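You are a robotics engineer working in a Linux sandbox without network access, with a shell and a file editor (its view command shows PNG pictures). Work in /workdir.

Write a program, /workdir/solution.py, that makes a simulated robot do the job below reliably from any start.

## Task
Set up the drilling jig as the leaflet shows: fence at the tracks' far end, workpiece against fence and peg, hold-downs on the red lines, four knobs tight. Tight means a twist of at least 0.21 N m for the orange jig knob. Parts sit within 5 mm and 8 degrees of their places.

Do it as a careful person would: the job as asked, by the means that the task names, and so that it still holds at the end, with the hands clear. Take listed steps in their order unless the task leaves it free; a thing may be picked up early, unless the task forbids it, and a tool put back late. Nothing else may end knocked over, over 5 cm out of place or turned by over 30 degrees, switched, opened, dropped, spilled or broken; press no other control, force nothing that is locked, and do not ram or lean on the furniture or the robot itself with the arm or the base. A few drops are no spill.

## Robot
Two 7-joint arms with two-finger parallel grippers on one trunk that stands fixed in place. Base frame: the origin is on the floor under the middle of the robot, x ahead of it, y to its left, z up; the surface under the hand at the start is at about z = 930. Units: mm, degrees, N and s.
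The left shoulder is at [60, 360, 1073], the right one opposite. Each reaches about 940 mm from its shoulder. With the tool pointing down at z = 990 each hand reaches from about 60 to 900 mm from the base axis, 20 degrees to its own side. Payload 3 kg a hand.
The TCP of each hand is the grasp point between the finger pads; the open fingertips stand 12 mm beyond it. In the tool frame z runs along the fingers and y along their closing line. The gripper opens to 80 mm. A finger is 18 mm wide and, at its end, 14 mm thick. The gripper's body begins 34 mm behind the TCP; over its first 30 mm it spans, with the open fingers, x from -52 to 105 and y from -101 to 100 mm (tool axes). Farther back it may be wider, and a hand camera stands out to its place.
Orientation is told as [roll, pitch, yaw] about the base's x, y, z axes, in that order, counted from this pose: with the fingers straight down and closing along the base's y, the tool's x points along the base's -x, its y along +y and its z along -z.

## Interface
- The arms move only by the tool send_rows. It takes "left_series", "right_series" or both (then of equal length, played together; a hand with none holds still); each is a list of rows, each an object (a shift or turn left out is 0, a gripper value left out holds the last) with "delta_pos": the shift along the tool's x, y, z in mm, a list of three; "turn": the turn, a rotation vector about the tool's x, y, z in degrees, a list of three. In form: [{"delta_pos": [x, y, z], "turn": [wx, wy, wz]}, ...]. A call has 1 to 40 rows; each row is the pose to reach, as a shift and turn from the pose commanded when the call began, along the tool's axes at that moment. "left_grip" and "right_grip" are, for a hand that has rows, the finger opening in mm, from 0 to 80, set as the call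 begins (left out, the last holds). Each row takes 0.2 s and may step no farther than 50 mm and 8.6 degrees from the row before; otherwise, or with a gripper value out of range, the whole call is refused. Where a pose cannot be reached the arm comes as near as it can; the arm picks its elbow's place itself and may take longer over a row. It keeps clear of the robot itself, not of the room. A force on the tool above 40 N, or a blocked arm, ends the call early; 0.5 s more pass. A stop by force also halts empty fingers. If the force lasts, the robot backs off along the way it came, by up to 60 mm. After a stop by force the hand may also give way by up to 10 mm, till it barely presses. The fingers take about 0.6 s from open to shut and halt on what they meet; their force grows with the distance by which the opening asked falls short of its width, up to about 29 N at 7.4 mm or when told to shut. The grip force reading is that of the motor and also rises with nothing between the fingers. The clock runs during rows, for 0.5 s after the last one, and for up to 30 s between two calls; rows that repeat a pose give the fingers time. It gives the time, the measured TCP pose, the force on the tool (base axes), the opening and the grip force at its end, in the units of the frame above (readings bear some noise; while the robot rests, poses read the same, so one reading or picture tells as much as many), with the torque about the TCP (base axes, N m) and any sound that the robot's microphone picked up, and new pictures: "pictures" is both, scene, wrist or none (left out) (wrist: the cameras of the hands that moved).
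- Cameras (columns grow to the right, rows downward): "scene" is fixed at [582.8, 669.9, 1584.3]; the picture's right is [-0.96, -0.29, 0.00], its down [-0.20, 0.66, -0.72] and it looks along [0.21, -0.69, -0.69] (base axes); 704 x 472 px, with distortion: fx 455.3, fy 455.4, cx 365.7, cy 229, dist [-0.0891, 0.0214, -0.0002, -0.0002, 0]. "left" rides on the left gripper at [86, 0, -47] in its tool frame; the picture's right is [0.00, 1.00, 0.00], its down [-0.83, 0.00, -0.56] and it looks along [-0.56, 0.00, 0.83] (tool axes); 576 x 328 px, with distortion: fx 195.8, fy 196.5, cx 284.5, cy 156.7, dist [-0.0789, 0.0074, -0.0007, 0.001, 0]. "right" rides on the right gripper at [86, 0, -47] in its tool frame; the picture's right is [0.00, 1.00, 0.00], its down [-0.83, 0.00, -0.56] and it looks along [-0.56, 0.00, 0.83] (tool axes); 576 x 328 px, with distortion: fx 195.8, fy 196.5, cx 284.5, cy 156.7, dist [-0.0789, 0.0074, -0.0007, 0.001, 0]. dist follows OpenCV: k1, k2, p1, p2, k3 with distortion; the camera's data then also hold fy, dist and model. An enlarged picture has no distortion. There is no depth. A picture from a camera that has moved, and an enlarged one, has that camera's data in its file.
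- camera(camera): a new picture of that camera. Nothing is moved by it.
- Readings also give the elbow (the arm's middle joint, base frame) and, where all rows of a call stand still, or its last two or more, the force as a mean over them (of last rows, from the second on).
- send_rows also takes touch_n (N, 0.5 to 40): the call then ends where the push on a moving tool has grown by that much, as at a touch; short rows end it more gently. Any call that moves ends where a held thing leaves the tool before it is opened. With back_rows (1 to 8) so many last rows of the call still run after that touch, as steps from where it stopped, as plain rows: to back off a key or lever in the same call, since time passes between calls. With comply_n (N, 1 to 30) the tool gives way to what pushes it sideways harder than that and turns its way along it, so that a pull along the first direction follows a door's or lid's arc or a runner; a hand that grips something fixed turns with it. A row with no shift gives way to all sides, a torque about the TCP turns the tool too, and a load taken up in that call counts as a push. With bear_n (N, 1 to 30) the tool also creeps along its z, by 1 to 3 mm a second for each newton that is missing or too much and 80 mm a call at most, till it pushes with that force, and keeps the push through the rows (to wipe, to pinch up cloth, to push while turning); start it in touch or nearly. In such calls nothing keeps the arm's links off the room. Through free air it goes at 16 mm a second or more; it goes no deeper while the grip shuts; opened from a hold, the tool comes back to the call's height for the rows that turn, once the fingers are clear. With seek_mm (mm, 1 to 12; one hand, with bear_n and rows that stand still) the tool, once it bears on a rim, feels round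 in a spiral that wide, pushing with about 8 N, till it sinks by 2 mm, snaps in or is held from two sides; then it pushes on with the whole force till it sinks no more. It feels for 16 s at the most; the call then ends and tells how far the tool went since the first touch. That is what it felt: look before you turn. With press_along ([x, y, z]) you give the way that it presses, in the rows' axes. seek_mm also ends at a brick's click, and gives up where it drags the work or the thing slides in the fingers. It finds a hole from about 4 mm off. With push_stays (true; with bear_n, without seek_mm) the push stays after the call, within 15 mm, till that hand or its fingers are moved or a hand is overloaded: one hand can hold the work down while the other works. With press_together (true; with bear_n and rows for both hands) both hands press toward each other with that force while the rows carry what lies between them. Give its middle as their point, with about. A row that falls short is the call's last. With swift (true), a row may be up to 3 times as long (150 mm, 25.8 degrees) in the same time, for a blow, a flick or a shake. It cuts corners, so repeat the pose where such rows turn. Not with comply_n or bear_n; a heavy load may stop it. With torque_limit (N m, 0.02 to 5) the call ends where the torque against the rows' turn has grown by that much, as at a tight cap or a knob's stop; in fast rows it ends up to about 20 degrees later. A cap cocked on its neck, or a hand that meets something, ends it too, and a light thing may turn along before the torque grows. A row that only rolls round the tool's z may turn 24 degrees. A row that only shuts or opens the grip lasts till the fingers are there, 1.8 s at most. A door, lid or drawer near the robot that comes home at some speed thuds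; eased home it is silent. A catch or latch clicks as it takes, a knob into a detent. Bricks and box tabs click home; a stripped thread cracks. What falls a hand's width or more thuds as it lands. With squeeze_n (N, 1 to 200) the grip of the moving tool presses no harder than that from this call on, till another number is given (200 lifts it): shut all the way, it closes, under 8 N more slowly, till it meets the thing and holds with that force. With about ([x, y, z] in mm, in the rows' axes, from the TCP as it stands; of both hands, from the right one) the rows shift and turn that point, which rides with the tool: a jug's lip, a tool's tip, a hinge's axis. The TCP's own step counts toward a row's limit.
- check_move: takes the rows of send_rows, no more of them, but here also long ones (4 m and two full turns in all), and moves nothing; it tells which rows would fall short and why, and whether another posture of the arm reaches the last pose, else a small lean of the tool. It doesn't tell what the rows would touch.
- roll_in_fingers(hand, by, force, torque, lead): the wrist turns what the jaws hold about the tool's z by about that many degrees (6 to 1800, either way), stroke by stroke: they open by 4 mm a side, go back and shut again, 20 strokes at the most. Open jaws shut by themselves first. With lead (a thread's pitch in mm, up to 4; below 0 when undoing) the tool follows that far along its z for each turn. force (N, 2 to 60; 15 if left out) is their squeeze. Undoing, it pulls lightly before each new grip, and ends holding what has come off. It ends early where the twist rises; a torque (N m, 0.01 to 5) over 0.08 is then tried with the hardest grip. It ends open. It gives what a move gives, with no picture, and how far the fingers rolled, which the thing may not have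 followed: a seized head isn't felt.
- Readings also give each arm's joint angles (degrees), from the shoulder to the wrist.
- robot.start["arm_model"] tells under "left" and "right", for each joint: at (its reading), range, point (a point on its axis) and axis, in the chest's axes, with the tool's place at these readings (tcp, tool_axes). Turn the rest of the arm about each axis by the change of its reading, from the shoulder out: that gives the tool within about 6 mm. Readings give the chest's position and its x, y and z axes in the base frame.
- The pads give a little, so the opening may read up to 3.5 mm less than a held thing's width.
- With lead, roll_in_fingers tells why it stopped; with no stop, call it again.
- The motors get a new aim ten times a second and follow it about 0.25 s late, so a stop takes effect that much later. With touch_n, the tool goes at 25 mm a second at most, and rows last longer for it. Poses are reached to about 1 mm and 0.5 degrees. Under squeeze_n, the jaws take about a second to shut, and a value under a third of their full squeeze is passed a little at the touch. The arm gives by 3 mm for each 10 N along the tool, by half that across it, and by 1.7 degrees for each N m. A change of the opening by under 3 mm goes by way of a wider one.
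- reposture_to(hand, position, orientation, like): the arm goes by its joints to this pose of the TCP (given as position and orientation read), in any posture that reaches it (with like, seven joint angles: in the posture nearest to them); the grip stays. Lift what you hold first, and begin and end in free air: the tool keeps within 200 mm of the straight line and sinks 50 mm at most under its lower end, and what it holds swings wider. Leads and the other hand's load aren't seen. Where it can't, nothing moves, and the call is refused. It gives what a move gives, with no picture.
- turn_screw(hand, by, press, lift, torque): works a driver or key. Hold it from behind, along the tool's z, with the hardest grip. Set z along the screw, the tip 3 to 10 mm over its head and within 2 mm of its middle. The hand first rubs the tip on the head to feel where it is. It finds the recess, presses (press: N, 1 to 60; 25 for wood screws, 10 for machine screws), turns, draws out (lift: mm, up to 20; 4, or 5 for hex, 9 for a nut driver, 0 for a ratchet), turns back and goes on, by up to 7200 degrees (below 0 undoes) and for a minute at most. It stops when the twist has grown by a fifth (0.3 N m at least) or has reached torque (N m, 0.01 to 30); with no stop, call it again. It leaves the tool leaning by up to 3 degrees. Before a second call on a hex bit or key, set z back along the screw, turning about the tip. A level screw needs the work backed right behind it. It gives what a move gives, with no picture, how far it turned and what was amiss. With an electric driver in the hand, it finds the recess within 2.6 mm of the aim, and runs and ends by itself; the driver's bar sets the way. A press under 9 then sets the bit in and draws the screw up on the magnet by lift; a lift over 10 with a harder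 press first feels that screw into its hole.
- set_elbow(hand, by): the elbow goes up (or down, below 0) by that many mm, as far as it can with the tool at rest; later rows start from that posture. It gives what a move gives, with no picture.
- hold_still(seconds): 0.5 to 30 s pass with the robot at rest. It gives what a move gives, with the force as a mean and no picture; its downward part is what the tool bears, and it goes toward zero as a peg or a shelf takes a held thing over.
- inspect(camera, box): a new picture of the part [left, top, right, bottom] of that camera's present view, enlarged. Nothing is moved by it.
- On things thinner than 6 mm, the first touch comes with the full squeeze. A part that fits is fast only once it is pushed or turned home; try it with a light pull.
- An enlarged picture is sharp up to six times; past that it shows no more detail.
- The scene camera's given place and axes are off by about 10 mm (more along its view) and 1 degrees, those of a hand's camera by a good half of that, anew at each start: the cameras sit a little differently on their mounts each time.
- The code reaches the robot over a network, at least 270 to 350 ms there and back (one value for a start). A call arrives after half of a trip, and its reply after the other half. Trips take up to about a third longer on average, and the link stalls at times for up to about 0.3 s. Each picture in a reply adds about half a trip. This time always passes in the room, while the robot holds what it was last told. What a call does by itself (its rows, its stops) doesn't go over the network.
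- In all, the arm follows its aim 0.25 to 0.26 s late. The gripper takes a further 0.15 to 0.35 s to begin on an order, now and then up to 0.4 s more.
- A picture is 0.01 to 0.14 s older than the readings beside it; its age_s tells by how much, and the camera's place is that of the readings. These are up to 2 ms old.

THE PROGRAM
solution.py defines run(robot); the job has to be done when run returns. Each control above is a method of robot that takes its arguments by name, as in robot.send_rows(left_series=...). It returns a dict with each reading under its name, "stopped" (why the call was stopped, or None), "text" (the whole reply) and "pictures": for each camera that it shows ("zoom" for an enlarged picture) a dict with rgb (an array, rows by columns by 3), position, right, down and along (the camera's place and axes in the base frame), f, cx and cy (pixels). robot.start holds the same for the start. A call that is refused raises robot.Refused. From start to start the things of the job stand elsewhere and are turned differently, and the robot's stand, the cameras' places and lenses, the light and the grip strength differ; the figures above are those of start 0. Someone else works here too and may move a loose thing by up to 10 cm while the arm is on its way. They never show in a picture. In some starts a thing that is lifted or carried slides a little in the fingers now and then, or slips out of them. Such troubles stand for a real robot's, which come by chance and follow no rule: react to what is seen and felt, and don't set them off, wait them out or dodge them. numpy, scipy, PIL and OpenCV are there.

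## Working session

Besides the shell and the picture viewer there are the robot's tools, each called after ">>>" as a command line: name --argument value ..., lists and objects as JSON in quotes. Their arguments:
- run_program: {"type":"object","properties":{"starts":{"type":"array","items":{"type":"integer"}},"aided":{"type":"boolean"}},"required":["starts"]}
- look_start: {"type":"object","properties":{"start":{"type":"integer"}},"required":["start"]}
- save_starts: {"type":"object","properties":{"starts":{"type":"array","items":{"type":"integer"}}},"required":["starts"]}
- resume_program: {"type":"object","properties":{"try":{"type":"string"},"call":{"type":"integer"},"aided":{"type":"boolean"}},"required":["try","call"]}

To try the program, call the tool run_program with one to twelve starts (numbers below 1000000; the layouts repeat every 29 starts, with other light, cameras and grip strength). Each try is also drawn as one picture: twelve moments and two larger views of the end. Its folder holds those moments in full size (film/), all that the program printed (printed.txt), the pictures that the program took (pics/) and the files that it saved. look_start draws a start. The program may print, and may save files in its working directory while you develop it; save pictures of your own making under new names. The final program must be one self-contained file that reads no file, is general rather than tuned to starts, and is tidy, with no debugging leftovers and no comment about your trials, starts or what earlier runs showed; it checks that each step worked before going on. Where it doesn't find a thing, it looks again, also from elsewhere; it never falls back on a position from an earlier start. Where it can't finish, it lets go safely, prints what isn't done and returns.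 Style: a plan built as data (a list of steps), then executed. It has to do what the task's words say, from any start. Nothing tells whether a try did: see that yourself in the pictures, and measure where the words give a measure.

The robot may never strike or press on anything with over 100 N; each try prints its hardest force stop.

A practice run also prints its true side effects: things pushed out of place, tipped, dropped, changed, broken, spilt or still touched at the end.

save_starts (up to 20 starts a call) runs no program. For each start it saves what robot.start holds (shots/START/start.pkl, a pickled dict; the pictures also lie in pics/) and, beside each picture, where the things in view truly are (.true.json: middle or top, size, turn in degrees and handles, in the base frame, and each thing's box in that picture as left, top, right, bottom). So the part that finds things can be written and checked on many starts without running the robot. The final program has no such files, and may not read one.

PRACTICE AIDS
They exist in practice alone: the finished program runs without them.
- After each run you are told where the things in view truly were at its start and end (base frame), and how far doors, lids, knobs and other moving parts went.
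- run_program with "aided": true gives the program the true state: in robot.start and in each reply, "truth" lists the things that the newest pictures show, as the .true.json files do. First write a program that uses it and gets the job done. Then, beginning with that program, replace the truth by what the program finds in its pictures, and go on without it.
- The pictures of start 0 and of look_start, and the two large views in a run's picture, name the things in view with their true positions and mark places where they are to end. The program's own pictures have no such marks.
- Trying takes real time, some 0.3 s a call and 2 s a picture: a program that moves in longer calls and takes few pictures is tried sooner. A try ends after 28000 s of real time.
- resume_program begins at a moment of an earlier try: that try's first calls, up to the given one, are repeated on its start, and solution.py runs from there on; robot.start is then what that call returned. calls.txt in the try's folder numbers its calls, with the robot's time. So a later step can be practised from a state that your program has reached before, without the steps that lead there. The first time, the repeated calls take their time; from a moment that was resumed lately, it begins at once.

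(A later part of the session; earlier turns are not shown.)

```bash
cd /workdir && cat src/a_geometry.py src/b_parts.py src/c_vision.py
```

```text
"""Set up the drilling jig with two arms: peg, bolts, fence, workpiece, hold-downs and knobs.

Parts are found by fitting their outlines to hand-camera pictures. A planner picks hand and
grip, and sets a part down on the table for a new grip where one grip can't do the whole move.
Units are mm, degrees and N; a pose is a 4 x 4 matrix.
"""
import contextlib
import functools
import itertools
from dataclasses import dataclass, field

import cv2
import numpy as np
from scipy.ndimage import gaussian_filter1d, maximum_filter1d
from scipy.spatial.transform import Rotation

X, Y, Z = np.eye(3)


class Trouble(Exception):
    """Something didn't work; the step may be tried again."""


# ---------------------------------------------------------------- poses

def shift(*offset):
    pose = np.eye(4)
    pose[:3, 3] = np.ravel(offset)
    return pose


def turn(vector, about=(0, 0, 0)):
    """Turn by a rotation vector round a point."""
    pose = np.eye(4)
    pose[:3, :3] = cv2.Rodrigues(np.radians(np.asarray(vector, float)))[0]
    pose[:3, 3] = about - pose[:3, :3] @ about
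    return pose


def inverse(pose):
    return np.linalg.inv(pose)


def place_of(pose):
    return pose[..., :3, 3]


def apply(pose, points):
    return points @ np.swapaxes(pose[..., :3, :3], -1, -2) + pose[..., None, :3, 3]


def difference(a, b):
    """Shift and rotation vector from pose a to pose b, in a's axes."""
    step = inverse(a) @ b
    return np.r_[place_of(step), Rotation.from_matrix(step[:3, :3]).as_rotvec(degrees=True)]


def distance(a, b):
    """How far two poses lie apart, in mm and in degrees."""
    return np.linalg.norm(difference(a, b).reshape(2, 3), axis=1)


def unit(v):
    return v / np.maximum(np.linalg.norm(v, axis=-1, keepdims=True), 1e-9)


def dot(a, b):
    return (a * b).sum(-1)


def wrap(angle):
    return (angle + 180) % 360 - 180


def heading(v):
    return np.degrees(np.arctan2(v[..., 1], v[..., 0]))


def lean_of(pose):
    """Angle between a pose's z and the vertical, up or down."""
    return np.degrees(np.arccos(np.clip(abs(pose[..., 2, 2]), 0, 1)))


def grid(*axes):
    return np.array(list(itertools.product(*axes)), float)


def span(half, step):
    count = int(half / step + 1e-6)
    return np.arange(-count, count + 1) * step


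# ---------------------------------------------------------------- shapes

def rectangle(x0, x1, y0, y1):
    return np.array([(x0, y0), (x1, y0), (x1, y1), (x0, y1)], float)


def circle(radius, x=0, y=0, corners=24):
    """Polygon with that radius, which may be a function of the angle."""
    angle = np.arange(corners) * 2 * np.pi / corners
    radius = radius(angle) if callable(radius) else radius
    return np.c_[x + radius * np.cos(angle), y + radius * np.sin(angle)]


def sides(polygon):
    along = np.roll(polygon, -1, 0) - polygon
    return along, unit(np.c_[along[:, 1], -along[:, 0]])


class Shape:
    """A thing made of prisms along its z, as edge points and as convex blocks."""

    def __init__(self, tone=None, pitch=3.0, bevel=0.0):
        self.tone, self.pitch, self.bevel = tone, pitch, bevel
        self.edges = np.zeros((0, 4, 3))      # point, direction and the two faces' normals
        self.smooth = np.zeros(0, bool)       # an edge only where it is the contour
        self.tones = np.zeros(0, int)
        self.blocks, self.planes = [], np.zeros((0, 14, 4))

    def line(self, a, b, first, second, smooth=False, tone=None):
        a, b = np.array(a, float), np.array(b, float)
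        count = max(1, round(np.linalg.norm(b - a) / self.pitch))
        inset = self.bevel * np.add(first, second) * (1 - np.dot(first, second))
        rows = [(a - inset + (b - a) * (k + .5) / count, unit(b - a), first, second) for k in range(count)]
        self.edges = np.r_[self.edges, rows]
        self.smooth = np.r_[self.smooth, [smooth] * count]
        self.tones = np.r_[self.tones, [TONES.index(tone or self.tone)] * count]
        return self

    def ring(self, polygon, z, face, rim=1):
        """Edges round a face; with rim = 0 they lie flat in it, as round a hole."""
        for a, along, out in zip(polygon, *sides(polygon)):
            self.line((*a, z), (*(a + along), z), face, (*out, 0) if rim else face)
        return self

    def block(self, polygon, z0, z1):
        """A convex piece that hides what lies behind it and is in the hand's way."""
        self.blocks.append(np.array([(*p, z) for z in (z0, z1) for p in polygon], float))
        polygon = polygon[::int(np.ceil(len(polygon) / 12))]
        out = sides(polygon)[1]
        planes = np.r_[np.c_[out, 0 * out[:, 0], dot(out, polygon)], [(0, 0, 1, z1), (0, 0, -1, -z0)]]
        self.planes = np.r_[self.planes, [np.resize(planes, (14, 4))]]
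        return self

    def prism(self, polygon, z0, z1, cores=None, lid=True):
        self.ring(polygon, z0, -Z)
        if lid:
            self.ring(polygon, z1, Z)
        out = np.c_[sides(polygon)[1], 0 * polygon[:, 0]]
        for corner, first, second in zip(polygon, np.roll(out, 1, 0), out):
            if np.cross(first, second)[2] > 0:
                self.line((*corner, z0), (*corner, z1), first, second, first @ second > .8)
        for core in cores or [polygon]:
            self.block(core, z0, z1)
        return self

    def stripe(self, a, b, half, tone):
        """The two long edges of a coloured stripe in an upper face."""
        across = unit(np.cross(Z, np.subtract(b, a)))
        for out in (across, -across):
            self.line(a + half * out, b + half * out, Z, out, tone=tone)
        return self

    @property
    def corners(self):
        return np.concatenate(self.blocks)

    @property
    def middle(self):
        return (self.corners.min(0) + self.corners.max(0)) / 2

    def crossed(self, origin, points, near, far):
        """Which rays from origin run through the shape between near and far mm past the points."""
        rays = unit(points - origin)
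        normals, limits = self.planes[..., :3], self.planes[..., 3] - .35
        rate = np.einsum('nj,bkj->nbk', rays, normals)
        room = limits - np.einsum('nj,bkj->nbk', points, normals)
        depth = room / np.where(abs(rate) < 1e-9, 1e-9, rate)
        enter = np.where(rate < -1e-9, depth, near).max(2, initial=near)
        leave = np.where(rate < -1e-9, far, depth).min(2, initial=far)
        return (enter < leave).any(1)

    def depth(self, points):
        """How deep points lie inside; below 0 outside."""
        room = self.planes[..., 3] - np.einsum('...j,bkj->...bk', points, self.planes[..., :3])
        return room.min(-1).max(-1)


# ---------------------------------------------------------------- the jig's measures
# The table's frame lies in the middle of its top, x along the tracks toward their far end.
# A part's frame lies in the middle of its foot, z up as it stands in the jig.

# A material's hues (red against green, green against blue) beside the table top's: from, to, width.
HUES = dict(blue=((-.22, -.38), (-.8, -1.1), .2), orange=((.47, .36), (.72, 1.1), .11), red=((.55, .08), (.8, .2), .14),
            cherry=((.28, .14), (.37, .22), .07), walnut=((.15, .03), (.22, .09), .05),
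            steel=((-.075, -.125), (-.035, -.11), .035))
TONES = [None, *HUES]
BENCH, BOARD, TRACK_FLOOR = -48, -36, -10.5
TRACK_Y, TRACK_ENTRY, TRACK_END, RED_LINE = 100, -120, 97.5, 20
PEG_HOLE, PEG_DEPTH = (48, 73.3), 20
BOLT_LENGTH, BOLT_HEAD, PITCH, CLAMP_HEIGHT = 49, 12, 1.25, 32
FAR_END = TRACK_END - BOLT_HEAD


def table_shape():
    shape = Shape(pitch=6).prism(rectangle(-120, 120, -150, 150), BOARD, 0)
    shape.ring(circle(8.4, *PEG_HOLE, 12), 0, Z, rim=0)
    for y in (TRACK_Y, -TRACK_Y):
        shape.stripe((TRACK_ENTRY + 2, y, 0), (TRACK_END - 2, y, 0), 13, 'blue')
        for side in (1, -1):
            shape.stripe((RED_LINE, y + side * 15, .2), (RED_LINE, y + side * 47, .2), 1.28, 'red')
            shape.line((TRACK_END, y + side * 7, 0), (TRACK_END, y + side * 13, 0), Z, X, tone='blue')
    return shape


def knob_shape():
    star = circle(lambda a: 15.6 - 1.75 * np.cos(6 * a), corners=72)
    cores = [star[np.add.outer([k, k + 24, k + 48], [-3, -1, 1, 3]).ravel()] for k in (6, 18)]
    shape = Shape('orange', 3, .1).prism(star, 8.5, 21.9, cores).prism(circle(10), 0, 8.5)
    return shape.ring(circle(4.7, corners=12), 21.9, Z, rim=0).ring(circle(4.4, corners=12), 0, -Z, rim=0)


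def bolt_shape():
    head = np.array([(12, -6.6), (12, 6.6), (9.1, 9.5), (-9.1, 9.5), (-12, 6.6), (-12, -6.6), (-9.1, -9.5), (9.1, -9.5)])
    shape = Shape(None, 2.5, .15).prism(head, 0, 5.9).prism(circle(3.88, corners=16), 5.9, BOLT_LENGTH - 1, lid=False)
    return shape.ring(circle(3.15, corners=16), BOLT_LENGTH + .1, Z)


def hold_down_shape():
    shape = Shape('blue', 3, .1).prism(rectangle(-32, 49.8, -12, 12), 19.8, 31.7)
    shape.prism(rectangle(-32, -20.3, -12, 12), .2, 19.8)
    return shape.ring(circle(5.05, corners=12), 31.7, Z, rim=0).ring(circle(5.05, corners=12), 19.8, -Z, rim=0)


def fence_shape():
    shape = Shape('walnut', 6, .3).prism(rectangle(-25, 25, -140, 140), 0, 32)
    for y, (z, face) in itertools.product((TRACK_Y, -TRACK_Y), ((32, Z), (0, -Z))):
        shape.ring(circle(5.2, 0, y, 12), z, face, rim=0)
    return shape


def table_markings():
    """The table's sides, tracks and red lines, which have the colours of parts."""
    shape = Shape()
    for side in (1, -1):
        shape.block(rectangle(-120, 120, side * 150 - .5, side * 150 + .5), BOARD, 0)
        shape.block(rectangle(side * 120 - .5, side * 120 + .5, -150, 150), BOARD, 0)
        shape.block(rectangle(TRACK_ENTRY, TRACK_END, side * TRACK_Y - 13, side * TRACK_Y + 13), -1, 0)
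        shape.block(rectangle(RED_LINE - 1.3, RED_LINE + 1.3, side * TRACK_Y - 48, side * TRACK_Y + 48), -1, 0)
    return shape


TABLE, MARKINGS = table_shape(), table_markings()


@dataclass
class Kind:
    shape: Shape
    tone: str
    count: int
    rests: list         # (how it can lie, the yaws worth trying)
    leanings: list      # the same for when it has fallen against something
    doubt: float = .12  # how much better a leaning pose must fit than a flat one

    @property
    def size(self):
        return np.linalg.norm(np.ptp(self.shape.corners, axis=0))


def lying(axis, angles, period, step):
    return [(turn(angle * axis), np.arange(0, period, step)) for angle in angles]


KINDS = dict(
    fence=Kind(fence_shape(), 'walnut', 1, lying(X, [0], 180, 3), lying(Y, (20, 40, 65, 90), 360, 3) + lying(X, (7, 14), 360, 3)),
    work=Kind(Shape('cherry', 5, .4).prism(rectangle(-28, 28, -65, 65), 0, 20), 'cherry', 1, lying(X, [0], 180, 5),
              lying(Y, (20, 40, 65, 90), 360, 5) + lying(X, (12, 25), 360, 5)),
    hold=Kind(hold_down_shape(), 'blue', 2,
              lying(Y, (25, 12, 0, -16, -90), 360, 10) + lying(X, (30, -30, 60, -60, 90, -90, 180), 360, 10),
              lying(Y, (50, -50, 90), 360, 10) + lying(X, (135, -135), 360, 10), .02),
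    knob=Kind(knob_shape(), 'orange', 4, lying(Y, (0, 180), 60, 12) + lying(Y, (56, 90), 360, 12), lying(Y, (25, 125, 155), 360, 12)),
    peg=Kind(Shape('red', 2.5, .4).prism(circle(8), 0, 45), 'red', 1, lying(Y, [0], 1, 1) + lying(Y, [90], 180, 10),
             lying(Y, (35, 65), 360, 10)),
    bolt=Kind(bolt_shape(), 'steel', 4, lying(X, [0], 180, 12) + lying(X, [98], 360, 9) + lying(Y, [101], 360, 9),
              lying(X, (30, 65, 130), 360, 9)))


@functools.lru_cache(32)
def gripper_shape(gap):
    shape = Shape().block(rectangle(-30, 30, -101, 101), -100, -34)
    for side in (1, -1):
        for x, y0, y1, z0, z1 in ((10, 0, 15, -8, 12.5), (11, 3, 21, -21, -8), (12, 0, 28, -34, -21)):
            shape.block(rectangle(-x, x, *sorted(side * (gap / 2 + np.array([y0, y1])))), z0, z1)
    return shape


# ---------------------------------------------------------------- seeing

# Nominal place of a hand camera in its tool's frame; columns: right, down, along, position.
MOUNT = np.array([[0, -.8267, -.5627, 86], [1, 0, 0, 0], [0, -.5627, .8267, -47], [0, 0, 0, 1]])
MOUNT[:3, :3] = Rotation.from_matrix(MOUNT[:3, :3]).as_matrix()
OPPONENTS = np.float32([[1 / 3, 1, 0], [1 / 3, -1, 1], [1 / 3, 0, -1]])     # rgb to brightness and two hues
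RESTING = np.array([10, 10, .03, .03, .03, 15])                             # how far a pose may be off
LEANING = np.array([10, 10, 4, 7, 7, 15])
FOUND, SURE = .42, .6                                                       # scores of a fit that is believed, or trusted
STRESS = np.float32([1, 2, 2])                                              # shadows change brightness, not hue


def sample(image, pixels):
    """Values at pixel places, between pixels too."""
    flat = pixels.reshape(len(pixels), -1, 2).astype(np.float32)
    values = cv2.remap(image, flat, None, cv2.INTER_LINEAR, borderMode=cv2.BORDER_REPLICATE)
    return values.reshape(pixels.shape[:-1] + image.shape[2:])


class View:
    """An undistorted hand-camera picture and where it was taken from."""

    def __init__(self, picture, hand):
        self.hand, self.tool, self.gripper = hand, hand.at, gripper_shape(hand.gap)
        self.focal, self.centre = picture['f'], np.array([picture['cx'], picture['cy']]) - .5
        self.size = np.array(picture['rgb'].shape[1::-1])
        self.light = picture['rgb'].astype(np.float32) + 12
        self.colour = np.log(self.light) @ OPPONENTS
        self.maps = {}

    @property
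    def camera(self):
        return self.tool @ self.hand.mount

    def project(self, points):
        """Pixels of points, and the mm that a pixel spans there."""
        seen = apply(inverse(self.camera), points)
        scale = np.maximum(seen[..., 2], 1) / self.focal
        return seen[..., :2] / scale[..., None] + self.centre, scale

    def rays(self, pixels):
        flat = (pixels - self.centre) / self.focal
        return np.c_[flat, np.ones(len(flat))] @ self.camera[:3, :3].T

    def on_level(self, pixels, z):
        rays, eye = self.rays(pixels), place_of(self.camera)
        return eye + rays * ((z - eye[2]) / np.minimum(rays[:, 2], -1e-3))[:, None]

    def shows(self, pixels):
        return ((pixels > 2) & (pixels < self.size - 3)).all(-1)

    def tone(self, name):
        """How much each pixel looks like that material, from 0 to 1."""
        if name not in self.maps:
            start, end, width = HUES[name]
            hue = cv2.GaussianBlur(self.colour, None, .8)[..., 1:] - self.hand.cast - np.float32(start)
            run = np.float32(end) - np.float32(start)
            off = hue - np.clip(hue @ run / (run @ run), 0, 1)[..., None] * run
            self.maps[name] = 1 / (1 + (dot(off, off) / width ** 2) ** 2)
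        return self.maps[name]

    def ridges(self, reduce):
        """Edge strength from 0 to 1 for eight directions, in the picture shrunk by reduce."""
        if reduce not in self.maps:
            small = cv2.resize(self.colour * STRESS, None, fx=1 / reduce, fy=1 / reduce, interpolation=cv2.INTER_AREA)
            small = cv2.GaussianBlur(small, None, .6)
            dx, dy = (cv2.Scharr(small, -1, *order) / 32 for order in ((1, 0), (0, 1)))
            xx, xy, yy = dot(dx, dx), dot(dx, dy), dot(dy, dy)
            strength = (xx + yy) / (xx + yy + .04 ** 2)
            layers = []
            for angle in np.arange(8) * np.pi / 8:
                c, s = np.cos(angle), np.sin(angle)
                share = (c * c * xx + 2 * c * s * xy + s * s * yy) / (xx + yy + 1e-9)
                layers.append(cv2.dilate((share ** 3 * strength).astype(np.float32), np.ones((3, 3))))
            self.maps[reduce] = np.array(layers)
        return self.maps[reduce]

    def outline(self, shape, pose, others=()):
        """The shape's visible edges: points, pixels, outward normals, mm a pixel, tone on the contour."""
        eye = place_of(self.camera)
        local = place_of(inverse(pose) @ self.camera)
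        point, along, first, second = np.moveaxis(shape.edges, 1, 0)
        faces = np.array([dot(first, local - point) > 0, dot(second, local - point) > 0])
        contour = faces[0] != faces[1]
        keep = np.flatnonzero(contour | (faces[0] & ~shape.smooth))
        keep = keep[~shape.crossed(local, point[keep], -999, -.3)]
        points = apply(pose, point[keep])
        pixels, scale = self.project(points)
        seen = self.shows(pixels)
        for other, where in [(self.gripper, self.tool), *others]:
            back = inverse(where)
            seen &= ~other.crossed(apply(back, eye[None])[0], apply(back, points), -999, -.8)
        keep, points, pixels, scale = keep[seen], points[seen], pixels[seen], scale[seen]
        ahead, aside = (self.project(points + .05 * v[keep] @ pose[:3, :3].T)[0] - pixels
                        for v in (along, second if shape is TABLE else first + second))
        normals = unit(ahead)[:, ::-1] * (1, -1)
        normals *= np.where(dot(normals, aside) < 0, -1, 1)[:, None]
        free = shape is TABLE or contour[keep] & ~shape.crossed(local, point[keep], .3, 999)
        length = np.minimum(np.linalg.norm(ahead, axis=1) * scale / .05, 1)
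        weight = length * np.where(free, 1, .5)
        return Outline(points, pixels, normals, scale, shape.tones[keep] * free, weight, seen.sum() / max(len(seen), 1))

    def tone_step(self, tones, inner, outer):
        """How much more of their tone the inner pixels have than the outer; 1 where there is no tone."""
        step = np.ones(inner.shape[:-1], np.float32)
        for k in set(tones) - {0}:
            image, rows = self.tone(TONES[k]), tones == k
            step[rows] = np.clip(sample(image, inner[rows]) - sample(image, outer[rows]), 0, 1)
        return step

    def match(self, outline, reach):
        """For each edge point the picture's edge within reach mm: its plane, the miss in mm, its worth."""
        half = np.maximum(reach / outline.scale, 2.5)
        steps = np.linspace(-1.3, 1.3, 53)
        across = outline.normals[:, None]
        line = outline.pixels[:, None] + across * (half[:, None] * steps)[..., None]
        stride = half * (steps[1] - steps[0])
        tangent = across[..., ::-1] * (1, -1) * np.maximum(.5 / outline.scale, 1)[:, None, None]
        profile = sum(sample(self.light, line + k * tangent) for k in (-1, -.5, 0, .5, 1))
        profile = (profile / profile.mean(1, keepdims=True)) @ OPPONENTS * STRESS
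        blur = max(1.0, .8 / np.median(stride))
        slope = np.linalg.norm(gaussian_filter1d(profile, blur, axis=1, order=1), axis=2) * blur * 2.5
        apart = across * np.maximum(.7 / outline.scale, 1.5)[:, None, None]
        step = self.tone_step(outline.tones, line - apart, line + apart)
        merit = slope * (.15 + step) * np.exp(-.5 * (steps / .8) ** 2)
        peak = np.zeros(slope.shape, bool)
        peak[:, 1:-1] = (slope[:, 1:-1] >= slope[:, 2:]) & (slope[:, 1:-1] > slope[:, :-2])
        rows, best = np.arange(len(half)), np.clip((merit * peak).argmax(1), 1, len(steps) - 2)
        left, top, right = (slope[rows, best + k] for k in (-1, 0, 1))
        fine = np.clip((left - right) / np.minimum(2 * (left - 2 * top + right), -1e-9), -1, 1)
        found = line[rows, best] + outline.normals * (fine * stride)[:, None]
        planes = unit(np.cross(self.rays(found), self.rays(found + tangent[:, 0])))
        worth = top ** 2 / (top ** 2 + .08 ** 2) * (.3 + .7 * step[rows, best]) * peak[rows, best]
        return planes, dot(planes, outline.points - place_of(self.camera)), worth


@dataclass
class Outline:
    points: np.ndarray
    pixels: np.ndarray
    normals: np.ndarray
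    scale: np.ndarray
    tones: np.ndarray
    weight: np.ndarray
    share: float    # how much of it is neither hidden by other things nor out of the picture


def pulls(view, shape, pose, reach, others):
    """One view's edges as linear equations on a shift and turn of the shape, and how well it fits."""
    outline = view.outline(shape, pose, others)
    if len(outline.points) < 8:
        return np.zeros((0, 3)), np.zeros((0, 3)), np.zeros(0), np.zeros(0), np.zeros(2)
    planes, miss, worth = view.match(outline, reach)
    blur = np.hypot(.12, .4 * outline.scale)
    weight = outline.weight * worth / (1 + (miss / np.maximum(reach / 2.5, blur)) ** 2) ** 2
    weight *= 25 / max(outline.weight.sum(), 25) / np.hypot(blur, reach / 6) ** 2
    agree = outline.weight * worth * np.exp(-.5 * (miss / (2.2 * blur)) ** 2)
    return outline.points, planes, miss, weight, np.array([agree.sum(), outline.weight.sum()])


def slopes(points, planes, frame):
    """How the misses grow as the points shift and turn in a frame's axes."""
    turned = np.radians(np.cross(points - place_of(frame), planes))
    return np.c_[planes @ frame[:3, :3], turned @ frame[:3, :3]]


def moved(frame, step):
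    return frame @ shift(step[:3]) @ turn(step[3:])


def fit(views, shape, pose, spread, reaches, others=(), frame=None):
    """Fit a shape's pose to the views; gives the pose and its score from 0 to 1.

    spread holds how far it is likely to be off, along and about the axes of frame.
    """
    frame = shift(apply(pose, shape.corners).mean(0)) if frame is None else frame
    held, total, stiffness = inverse(frame) @ pose, np.zeros(6), np.diag(1 / np.square(spread))
    for reach in reaches:
        normal, pull, score = stiffness.copy(), stiffness @ total, np.array([0, 1e-9])
        for view in views:
            points, planes, miss, weight, agree = pulls(view, shape, frame @ held, reach, others)
            rows = slopes(points, planes, frame)
            normal += rows.T @ (rows * weight[:, None])
            pull += rows.T @ (miss * weight)
            score += agree
        step = -np.linalg.solve(normal, pull)
        frame, total = moved(frame, step), total + step
    return frame @ held, score[0] / score[1]


def search(view, shape, poses, offsets, step, others=()):
    """Try each pose at each offset; gives (score, pose) for each pose's best offset, best first."""
    scale = view.project(place_of(poses[0])[None])[1][0]
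    reduce = max(1, round(step / scale * .8) / 2)
    ridges, results = view.ridges(reduce), []
    for pose in poses:
        outline = view.outline(shape, pose, others)
        if len(outline.points) < 12:
            continue
        some = slice(None, None, len(outline.points) // 70 + 1)
        pixels = view.project(outline.points[some, None] + offsets)[0]
        normals, weight = outline.normals[some, None], outline.weight[some]
        layer = np.round(heading(normals) / 22.5).astype(int) % 8
        u, v = np.moveaxis(np.clip((pixels + .5) / reduce, 0, np.array(ridges.shape[:0:-1]) - 1).astype(int), 2, 0)
        apart = normals * max(step, 2) / scale
        tone = view.tone_step(outline.tones[some], pixels - apart, pixels + apart)
        scores = weight @ (ridges[layer, v, u] * (.3 + .7 * tone) * view.shows(pixels)) / (weight.sum() + 3)
        results.append((scores.max(), shift(offsets[scores.argmax()]) @ pose))
    return sorted(results, key=lambda result: -result[0])


def calibrate_roughly(views, table):
    """Shift the table and one camera's mount so that the places where its views show the table agree."""
    rows, misses = [], []
    for view in views:
        _, pose = search(view, TABLE, [table], grid(span(27, 3), span(27, 3), span(18, 6)), 3)[0]
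        pose, _ = fit([view], TABLE, pose, (10, 10, 10, 1, 1, 2), (6, 4, 3, 2, 1.2))
        rows.append(np.c_[X, Y, -view.camera[:3, :3]])
        misses.append(place_of(pose) - place_of(table))
    step = np.linalg.lstsq(np.concatenate(rows), np.concatenate(misses), rcond=None)[0]
    views[0].hand.mount = views[0].hand.mount @ shift(step[2:])
    return shift(*step[:2], 0) @ table


def calibrate(views, table):
    """Fit the level table's pose and the mount of the camera that saw it; gives the pose and the views' scores."""
    hand, total = views[0].hand, np.zeros(12)
    stiffness = np.diag(1 / np.square([50, 50, .02, .02, .02, 5, 10, 10, 15, .7, .7, .7]))
    for reach in (5, 4, 3, 2, 1.2, 1, 1):
        normal, pull, scores = stiffness.copy(), stiffness @ total, []
        for view in views:
            points, planes, miss, weight, agree = pulls(view, TABLE, table, reach, ())
            rows = np.c_[slopes(points, planes, table), -slopes(points, planes, view.camera)]
            normal += rows.T @ (rows * 4 * weight[:, None])
            pull += rows.T @ (miss * 4 * weight)
            scores.append(agree[0] / max(agree[1], 1))
        step = -np.linalg.solve(normal, pull)
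        table, hand.mount, total = moved(table, step[:6]), moved(hand.mount, step[6:]), total + step
    return table, scores


def locate(kind, views, centre, radius, ground, others):
    """The best-fitting pose of a part that lies within radius of centre, and its score."""
    shape, step = KINDS[kind].shape, max(2.0, radius / 7)
    levels = ground.levels(centre, radius + 15)
    sight = centre - place_of(views[0].camera)

    def rest_on(pose, level):
        """The pose moved along the line of sight till it rests on the level."""
        return shift(sight / sight[2] * (level - apply(pose, shape.corners)[:, 2].min())) @ pose

    def best_of(rests, tries, apart):
        poses = [shift(centre) @ turn(Z * yaw) @ rest @ shift(-shape.middle) for rest, yaws in rests for yaw in yaws]
        poses, starts = [rest_on(pose, np.mean(levels)) for pose in poses], []
        for _, pose in search(views[0], shape, poses, grid(span(radius, step), span(radius, step), [0]), step, others):
            if len(starts) < tries and all(distance(pose, other)[1] > apart for other in starts):
                starts.append(pose)
        fits = [lay(kind, views, rest_on(pose, level), step, ground, others) for pose in starts for level in levels]
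        return max(fits, key=lambda result: result[1], default=(None, 0))

    pose, score = best_of(KINDS[kind].rests, 5, 22)
    if FOUND / 3 < score < SURE and len(views) == 1:
        leaning, odds = best_of(KINDS[kind].leanings, 12, 15)
        if odds > max(score, FOUND) + .07:
            return leaning, odds
    return pose, score


def coloured(view, kind, pose):
    """Whether the upper side of a part at that pose has its colour, from 0 to 1."""
    shape = KINDS[kind].shape
    inside = apply(pose, np.concatenate([.6 * block + .4 * block.mean(0) for block in shape.blocks]))
    upper = inside[inside[:, 2] >= (inside[:, 2].min() + inside[:, 2].max()) / 2]
    return min(sample(view.tone(KINDS[kind].tone), view.project(upper)[0]).mean() / .1, 1)


def lay(kind, views, pose, slack, ground, others):
    """Fit a lying part; it is let lean only if that fits clearly better, and it must rest on something."""
    shape, reaches = KINDS[kind].shape, np.geomspace(2 * slack, .7, 6)
    flat = fit(views, shape, pose, RESTING, reaches, others)
    free = fit(views, shape, flat[0], LEANING, np.r_[reaches, .7], others)
    shown = min(views[0].outline(shape, flat[0], others).share / .7, 1) * coloured(views[0], kind, flat[0])
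    rated = [(pose, score * shown - doubt - .15 * (abs(ground.gap(shape, pose)) > 3.5))
             for (pose, score), doubt in ((flat, 0), (free, KINDS[kind].doubt))]
    return max(rated, key=lambda result: result[1])


def blobs(view, kind, hidden, ground):
    """Middles of the patches of a kind's colour that the known shapes don't explain, largest first."""
    shape, eye = KINDS[kind].shape, place_of(view.camera)
    mask = (view.tone(KINDS[kind].tone) > .5).astype(np.uint8)
    for other, pose in hidden:
        for block in other.blocks:
            pixels = np.clip(view.project(apply(pose, block))[0], -5000, 5000)
            hull = cv2.convexHull(pixels.round().astype(np.int32))
            cv2.fillConvexPoly(mask, hull, 0)
            cv2.polylines(mask, [hull], True, 0, 4)
    mask = cv2.morphologyEx(mask, cv2.MORPH_OPEN, np.ones((2, 2), np.uint8))
    mask = cv2.morphologyEx(mask, cv2.MORPH_CLOSE, np.ones((5, 5), np.uint8))
    places, side = [], np.prod(np.sort(np.ptp(shape.corners, axis=0))[:2])
    for left, top, width, height, area in sorted(cv2.connectedComponentsWithStats(mask)[2][1:], key=lambda s: -s[4]):
        place = ground.hit(eye, view.rays(np.array([[left + width / 2, top + height / 2]]) - .5)[0], 10)
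        if place is not None and .15 < area * view.project(place[None])[1][0] ** 2 / side < 25:
            places.append(place)
    return places
```

```bash
cd /workdir && cat src/d_room.py src/e_hand.py
```

```text
# ---------------------------------------------------------------- room for the hand

def skin(block, step):
    """Points on the faces of a box."""
    low, high = block.min(0), block.max(0)
    points = grid(*(np.linspace(a, b, int(np.ceil((b - a) / step)) + 1) for a, b in zip(low, high)))
    return points[((points == low) | (points == high)).any(1)]


FINGERS = np.concatenate([skin(block, 8) for block in gripper_shape(0).blocks[1:]])
FINGER_SIDES = np.repeat([1, -1], len(FINGERS) // 2)
BODY = np.concatenate([skin(np.array(box, float), step) for box, step in (
    ([(-28, -101, -94), (28, 101, -34)], 15), ([(-52, -17, -82), (-30, 17, -46)], 17),
    ([(30, -16, -71), (97, 16, -39)], 17), ([(97, -16, -75), (111, 16, -56)], 17),
    ([(-45, -45, -207), (45, 45, -100)], 30))])


def finger_points(tools, gaps):
    return apply(tools, FINGERS) + (np.multiply.outer(gaps, FINGER_SIDES) / 2)[..., None] * tools[..., None, :3, 1]


def board_shape():
    """The parts board with its two holders, in the table's frame."""
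    shape = Shape().block(rectangle(-150, 210, -375, 375), BENCH, BOARD)
    shape.block(rectangle(70, 110, 275, 315), BOARD, BOARD + 14)
    return shape.block(rectangle(50, 170, -218, -201), BOARD, BOARD + 21)


def bounds(table):
    """Where the hand must not go: the leaflet behind the board and the bench's ends."""
    ends = Shape().block(rectangle(-300, 400, 625, 900), BENCH, 250).block(rectangle(-300, 400, -900, -625), BENCH, 250)
    leaflet = Shape().block(rectangle(0, 200, -380, 400), 0, 330)
    return [(ends, table), (leaflet, table @ shift(238, 0, BENCH) @ turn(20 * Y))]


def on_bench(point):
    return point[0] < 232 and abs(point[1]) < 615


class Ground:
    """The height of everything on the bench, in cells of 1 mm of the base frame."""
    CORNER, SIZE = np.array([300, -760]), np.array([880, 1520])

    def __init__(self, base, pieces):
        self.heights = {0: np.broadcast_to(base, self.SIZE).astype(np.float32, order='C')}
        for shape, pose in pieces:
            for block, planes in zip(shape.blocks, shape.planes):
                self.add(self.cells(apply(pose, block)), planes[:, :3] @ pose[:3, :3].T, planes[:, 3], place_of(pose))

    def cells(self, points):
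        return np.clip(np.rint(points[..., :2] - self.CORNER).astype(int), 0, self.SIZE - 1)

    def add(self, cells, normals, limits, origin):
        (x0, y0), (x1, y1) = cells.min(0), cells.max(0) + 1
        x, y = np.ogrid[x0:x1, y0:y1]
        top, bottom = np.inf, -np.inf
        for nx, ny, nz, limit in np.unique(np.c_[normals, limits + normals @ origin], axis=0):
            z = (limit - nx * (x + self.CORNER[0]) - ny * (y + self.CORNER[1])) / (nz if abs(nz) > 1e-6 else 1e-6)
            top, bottom = (np.minimum(top, z), bottom) if nz >= -1e-6 else (top, np.maximum(bottom, z))
        patch = self.heights[0][x0:x1, y0:y1]
        np.maximum(patch, top, out=patch, where=top >= bottom)

    def grown(self, reach):
        """The highest ground within reach mm of each cell; for a negative reach the lowest."""
        if reach not in self.heights:
            kernel = cv2.getStructuringElement(cv2.MORPH_RECT if reach % 2 == 0 else cv2.MORPH_CROSS, (3, 3))
            spread = cv2.dilate if reach > 0 else cv2.erode
            self.heights[reach] = spread(self.grown(reach - np.sign(reach)), kernel)
        return self.heights[reach]

    def above(self, points, reach=0):
        """How high points are over the ground within reach mm of them."""
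        cells = self.cells(points)
        return points[..., 2] - self.grown(reach)[cells[..., 0], cells[..., 1]]

    def levels(self, centre, radius):
        """The heights of the larger flat surfaces round a place."""
        near = centre + grid(span(radius, 3), span(radius, 3), [0])
        heights, counts = np.unique((near[:, 2] - self.above(near)).round(1), return_counts=True)
        return heights[counts >= min(.08 * len(near), counts.max())][:3]

    def gap(self, shape, pose):
        """How far a shape floats over the ground or, below 0, is sunk into it."""
        points = apply(pose, shape.edges[:, 0])
        return max(self.above(points, 3).min(), 0) + min(self.above(points, -3).min(), 0)

    def hit(self, eye, ray, height):
        """Where a ray from the eye first comes within that height of the ground."""
        points = eye + np.outer(np.arange(30, 700, 2), unit(ray))
        low = self.above(points, -2) < height
        return points[low.argmax()] if low.any() else None

    def crowding(self, tools, gaps):
        """What open-fingered tool poses cost for lack of room; infinite where the hand would touch."""
        costs = np.full(len(tools), np.inf)
        rough = np.flatnonzero(self.above(apply(tools, np.r_[FINGERS[::12], BODY[::12]])).min(-1) > 0)
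        for rows in np.array_split(rough, len(rough) // 400 + 1):
            fingers, body = finger_points(tools[rows], gaps[rows]), apply(tools[rows], BODY)
            fits, roomy = ((self.above(fingers, side).min(-1) > low) & (self.above(body, side + 3).min(-1) > low + 3)
                           for side, low in ((2, 1), (7, 2.2)))
            costs[rows] = np.where(roomy, 0, np.where(fits, 4, np.inf))
        return costs


# ---------------------------------------------------------------- moving

DOWN = np.diag([-1., 1, -1, 1])     # the tool with its fingers straight down, closing along the base's y
WIDE_OPEN = 80
FULL_REACH = 711                    # from the shoulder to the wrist, short of a straight elbow
UPPER_ARM, FOREARM = 327, 393
CRANK = np.radians(12.1)            # the forearm's axis points so far under the line from elbow to wrist
CEILING = 1135                      # the hand stays under what hangs over the bench


def tool_pose(settings):
    """The tool's pose from its place, its twist about the vertical and its lean toward x and y."""
    x, y, z, twist, lean_x, lean_y = settings
    return shift(x, y, z) @ turn((lean_y, -lean_x, 0)) @ turn(twist * Z) @ DOWN


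def between(a, b, mm, degrees):
    """Even steps from pose a to pose b, without a."""
    step = difference(a, b)
    count = int(max(distance(a, b) / (mm, degrees))) + 1
    return [moved(a, step * (k + 1) / count) for k in range(count)]


class Hand:
    """One arm with its gripper and camera. aim is the pose last commanded, at the one last read."""

    def __init__(self, robot, name, side):
        self.robot, self.name, self.side = robot, name, side
        self.shoulder = np.array([60, 360 * side, 1073])
        self.rest = tool_pose((400, 420 * side, 1120, 0, 0, 0))
        self.lens = {key: robot.start['pictures'][name][key] for key in ('f', 'cx', 'cy', 'dist')}
        self.mount, self.cast = MOUNT, np.float32([.1, .12])
        self.load = self.held = None        # the thing in the fingers, and its pose in the tool's frame
        self.source = None                  # the tool's pose when it took that thing
        self.read(robot.start)
        self.aim = self.at

    def read(self, reply):
        position, angles, self.gap, self.force, self.moment, self.elbow = (
            np.array(reply[f'{self.name}_{key}'], float)[()]
            for key in ('position', 'orientation', 'finger_gap', 'force', 'moment', 'elbow'))
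        self.at = shift(position) @ turn(Rotation.from_euler('xyz', angles, degrees=True).as_rotvec(degrees=True)) @ DOWN

    @property
    def parked(self):
        return distance(self.aim, self.rest)[0] < 30

    def posture(self, tools):
        """For tool poses, with the elbow up: the wrist's place from the shoulder and its roll, bend and spin."""
        axis = tools[..., :3, 2]
        wrist = arm = place_of(tools) - 207 * axis - self.shoulder
        for _ in range(2):
            reach, aside = np.linalg.norm(wrist, axis=-1, keepdims=True), unit(np.cross(Z, wrist))
            dip = np.arccos(np.clip((reach ** 2 + FOREARM ** 2 - UPPER_ARM ** 2) / (2 * FOREARM * reach), -1, 1)) + CRANK
            forearm = np.cos(dip) * unit(wrist) + np.sin(dip) * np.cross(aside, unit(wrist))
            out = unit(forearm - dot(forearm, axis)[..., None] * axis)
            wrist = arm - 88 * out
        roll, bend, spin = np.degrees([np.arctan2(dot(axis, aside), dot(axis, np.cross(aside, forearm))),
                                       np.arccos(np.clip(dot(forearm, axis), -1, 1)),
                                       np.arctan2(-dot(out, tools[..., :3, 1]), -dot(out, tools[..., :3, 0]))])
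        return wrist, roll, bend, wrap(spin + 45 * self.side)

    def settings(self, tool):
        """The reverse of tool_pose, with the twist that the wrist can take."""
        wrist, _, _, spin = self.posture(tool)
        near = heading(wrist) - 45 * self.side + spin
        twist = np.degrees(np.arctan2(-tool[1, 0] - tool[0, 1], tool[1, 1] - tool[0, 0]))
        return np.r_[place_of(tool), near + wrap(twist - near), unit(tool[:2, 2]) * lean_of(tool)]

    def strain(self, tools):
        """What tool poses cost the arm; infinite where it can't take them, or would meet the other, parked one."""
        costs, down = np.full(tools.shape[:-2], np.inf), tools[..., 2, 2] < -.4
        tools = tools[down]
        wrist, roll, bend, spin = self.posture(tools)
        reach, other = np.linalg.norm(wrist, axis=-1), place_of(self.rest)[:2] * (1, -1)
        apart = np.linalg.norm(np.array([place_of(tools), wrist + self.shoulder])[..., :2] - other, axis=-1).min(0)
        able = (reach <= FULL_REACH) & (bend > 22) & (abs(roll) < 110) & (abs(spin) < 153 - .15 * abs(roll)) & (apart > 290)
        costs[down] = np.where(able, (lean_of(tools) / 20) ** 2 + (roll / 40) ** 2 + (35 / np.maximum(bend, 1)) ** 4
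                               + (spin / 130) ** 4 + np.maximum(reach - 700, 0) / 5, np.inf)
        return costs

    def costs(self, ground, tools, gaps):
        """Strain and crowding together."""
        costs = self.strain(tools)
        able = np.isfinite(costs)
        able[able] = ground.above(self.posture(tools[able])[0] + self.shoulder, 14) > 68
        costs[~able] = np.inf
        costs[able] += ground.crowding(tools[able], np.broadcast_to(gaps, able.shape)[able])
        return costs

    def within_reach(self, tool):
        """The pose drawn toward the shoulder as far as needed."""
        for _ in range(4):
            wrist = self.posture(tool)[0]
            tool = shift(-unit(wrist * (1, 1, 0)) * max(np.linalg.norm(wrist) - FULL_REACH - 1, 0)) @ tool
        return tool

    def sweep(self, a, b, mm, degrees):
        """Reachable poses from settings a to settings b, without a."""
        count = int(max(np.linalg.norm((b - a).reshape(2, 3), axis=1) / (mm, degrees))) + 1
        return [self.within_reach(tool_pose(settings)) for settings in np.linspace(a, b, count + 1)[1:]]

    def rows(self, poses):
        """The poses as steps from the aim, with turns that run on past half a circle."""
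        rows, turned = [], np.zeros(3)
        for pose in poses:
            step, vector = difference(self.aim, pose).reshape(2, 3)
            turned = min(vector, vector - 360 * unit(vector), key=lambda option: np.linalg.norm(option - turned))
            rows.append(dict(delta_pos=step.tolist(), turn=turned.tolist()))
        return {f'{self.name}_series': rows}

    def can_follow(self, poses):
        """Ask the robot whether the arm gets through these poses."""
        try:
            return 'fall short' not in self.robot.check_move(**self.rows(poses[::-len(poses) // 40][::-1]))['text']
        except self.robot.Refused:
            return True

    def can_visit(self, *poses):
        stops = [self.settings(pose) for pose in (self.aim, *poses)]
        return self.can_follow([pose for a, b in zip(stops, stops[1:]) for pose in self.sweep(a, b, 100, 25)])

    def follow(self, poses, gap=None, **options):
        """Send the poses as rows; True if a touch or a torque ended the move."""
        if gap is not None:
            options[f'{self.name}_grip'] = float(min(gap, WIDE_OPEN))
        for first in range(0, len(poses), 40):
            reply = self.robot.send_rows(**self.rows(poses[first:first + 40]), **options)
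            self.read(reply)
            stop, last = reply['stopped'], poses[first:first + 40][-1]
            missed = (distance(last, self.at) > (15, 6)).any()
            self.aim = self.at if stop or missed or 'out of reach' in reply['text'] else last
            if self.load and self.gap < 3:
                raise Trouble(f'the {self.load.kind} slipped out of the fingers')
            if stop and 'asked' in stop:
                return True
            if stop or missed:
                raise Trouble(f'the {self.name} hand did not get there: {stop or "out of reach"}')
        return False

    def slide(self, goal, mm=20, **options):
        """Go straight, at mm a row."""
        return self.follow(between(self.aim, goal, mm, 8), **options)

    def settle(self, goal, tolerance=.7):
        """Take up what the joints' friction leaves of a move."""
        points = apply(self.held, self.load.shape.corners) if self.load else grid((-15, 15), (-15, 15), [0])
        for _ in range(3):
            if np.linalg.norm(apply(self.at, points) - apply(goal, points), axis=1).max() < tolerance:
                break
            if np.linalg.norm(self.force) > 10:
                raise Trouble(f'something is in the way of the {self.name} hand')
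            self.follow(between(self.aim, moved(self.aim, .7 * difference(self.at, goal)), 2, 1))
        self.aim = self.at

    def raise_elbow(self):
        """The elbow drifts sideways with each move, which costs the wrist its range."""
        aside = unit(np.cross(Z, self.posture(self.at)[0]))
        if abs((self.elbow - self.shoulder) @ aside) > 55:
            self.read(self.robot.set_elbow(hand=self.name, by=200))
            self.aim = self.at

    def swing(self, ground, goal):
        """Rise, and go by the joints to high over a pose. That undoes a wound-up wrist or shoulder."""
        near = np.linspace(place_of(self.aim), place_of(goal), 8)[:, None] + grid(span(120, 10), span(120, 10), [0])
        height = min((near[..., 2] - ground.above(near)).max(), CEILING - 90) + 130
        start = self.settings(self.aim)
        with contextlib.suppress(Trouble):
            self.follow(self.sweep(start, np.maximum(start, np.r_[start[:2], height, start[3:]]), 20, 8))
        over = self.within_reach(shift(max(height - goal[2, 3], 0) * Z) @ goal)
        wrist, roll, bend, spin = self.posture(over)
        self.read(self.robot.reposture_to(
            hand=self.name, position=place_of(over).tolist(),
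            orientation=Rotation.from_matrix((over @ DOWN)[:3, :3]).as_euler('xyz', degrees=True).tolist(),
            like=np.r_[-self.side * heading(wrist), 0, 0, 110, -self.side * roll, bend, self.side * spin - 45].tolist()))
        self.aim = self.at

    def set_fingers(self, gap):
        self.follow([self.aim], gap)

    def headroom(self, ground, tools, *gaps):
        """How high the hand and its load are over the ground near them."""
        points = [apply(tools, BODY), *(finger_points(tools, np.full(len(tools), gap)) for gap in gaps)]
        if self.load:
            points.append(apply(tools @ self.held, self.load.shape.edges[::2, 0]))
        return ground.above(np.concatenate(points, 1), 12).min(1)

    def route(self, ground, goal, gap):
        """Up, across as low as is safe, and down; gives the way up and the rest."""
        start, end = self.settings(self.aim), self.settings(goal)
        way = np.array([self.aim, *self.sweep(start, end, 35, 7.5)])
        for _ in range(2):
            need = maximum_filter1d(way[:, 2, 3] + 12 - self.headroom(ground, way, self.gap, gap), 3)
            need = np.minimum(np.maximum.accumulate(need), np.maximum.accumulate(need[::-1])[::-1])
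            lifts = np.maximum(np.minimum(need, CEILING) - way[:, 2, 3], 0)
            way = np.array([self.within_reach(shift(lift * Z) @ tool) for lift, tool in zip(lifts, way)])
        across = [pose for a, b in zip(way, way[1:]) for pose in between(a, b, 48, 8.4)]
        up, down = self.sweep(start, self.settings(way[0]), 18, 8), self.sweep(self.settings(way[-1]), end, 18, 8)
        return up, up[-1:] + across + across[-1:] * (len(down) > 1) + down

    def travel(self, ground, goal, gap=None):
        """Go to a pose over whatever lies between, by the joints if the arm can't follow the plain way."""
        for detour in (goal, tool_pose(self.settings(self.aim) * (1, 1, 1, 0, 0, 0)), goal, None):
            up, rest = self.route(ground, goal, self.gap if gap is None else gap)
            if self.can_follow(up + rest):
                break
            if detour is None:
                raise Trouble(f'the {self.name} hand cannot get there')
            with contextlib.suppress(self.robot.Refused):
                self.swing(ground, detour)
        if gap is not None and abs(gap - self.gap) > 3 and up[-1][2, 3] > self.aim[2, 3] + 3:
            self.follow(up)
            up = []
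        self.follow(up + rest, gap)
        self.raise_elbow()

    def look(self, point=None, size=None):
        """The camera's whole picture, or size mm of it round a point."""
        whole = np.array([576, 328])
        box = np.r_[0, 0, whole]
        if point is not None:
            seen = apply(inverse(self.at @ self.mount), point[None])[0]
            flat = seen[:2] / max(seen[2], 20)
            square = min(flat @ flat, 3)
            bent = flat * (1 + self.lens['dist'][0] * square + self.lens['dist'][1] * square ** 2)
            half = np.clip(size * self.lens['f'] / max(seen[2], 20) * np.hypot(1, flat[1]) / whole[1], .17, 1) * whole / 2
            centre = np.clip(self.lens['f'] * bent + (self.lens['cx'], self.lens['cy']), half, whole - half)
            box = np.r_[centre - half, centre + half]
        return View(self.robot.inspect(camera=self.name, box=box.round().astype(int).tolist())['pictures']['zoom'], self)
```

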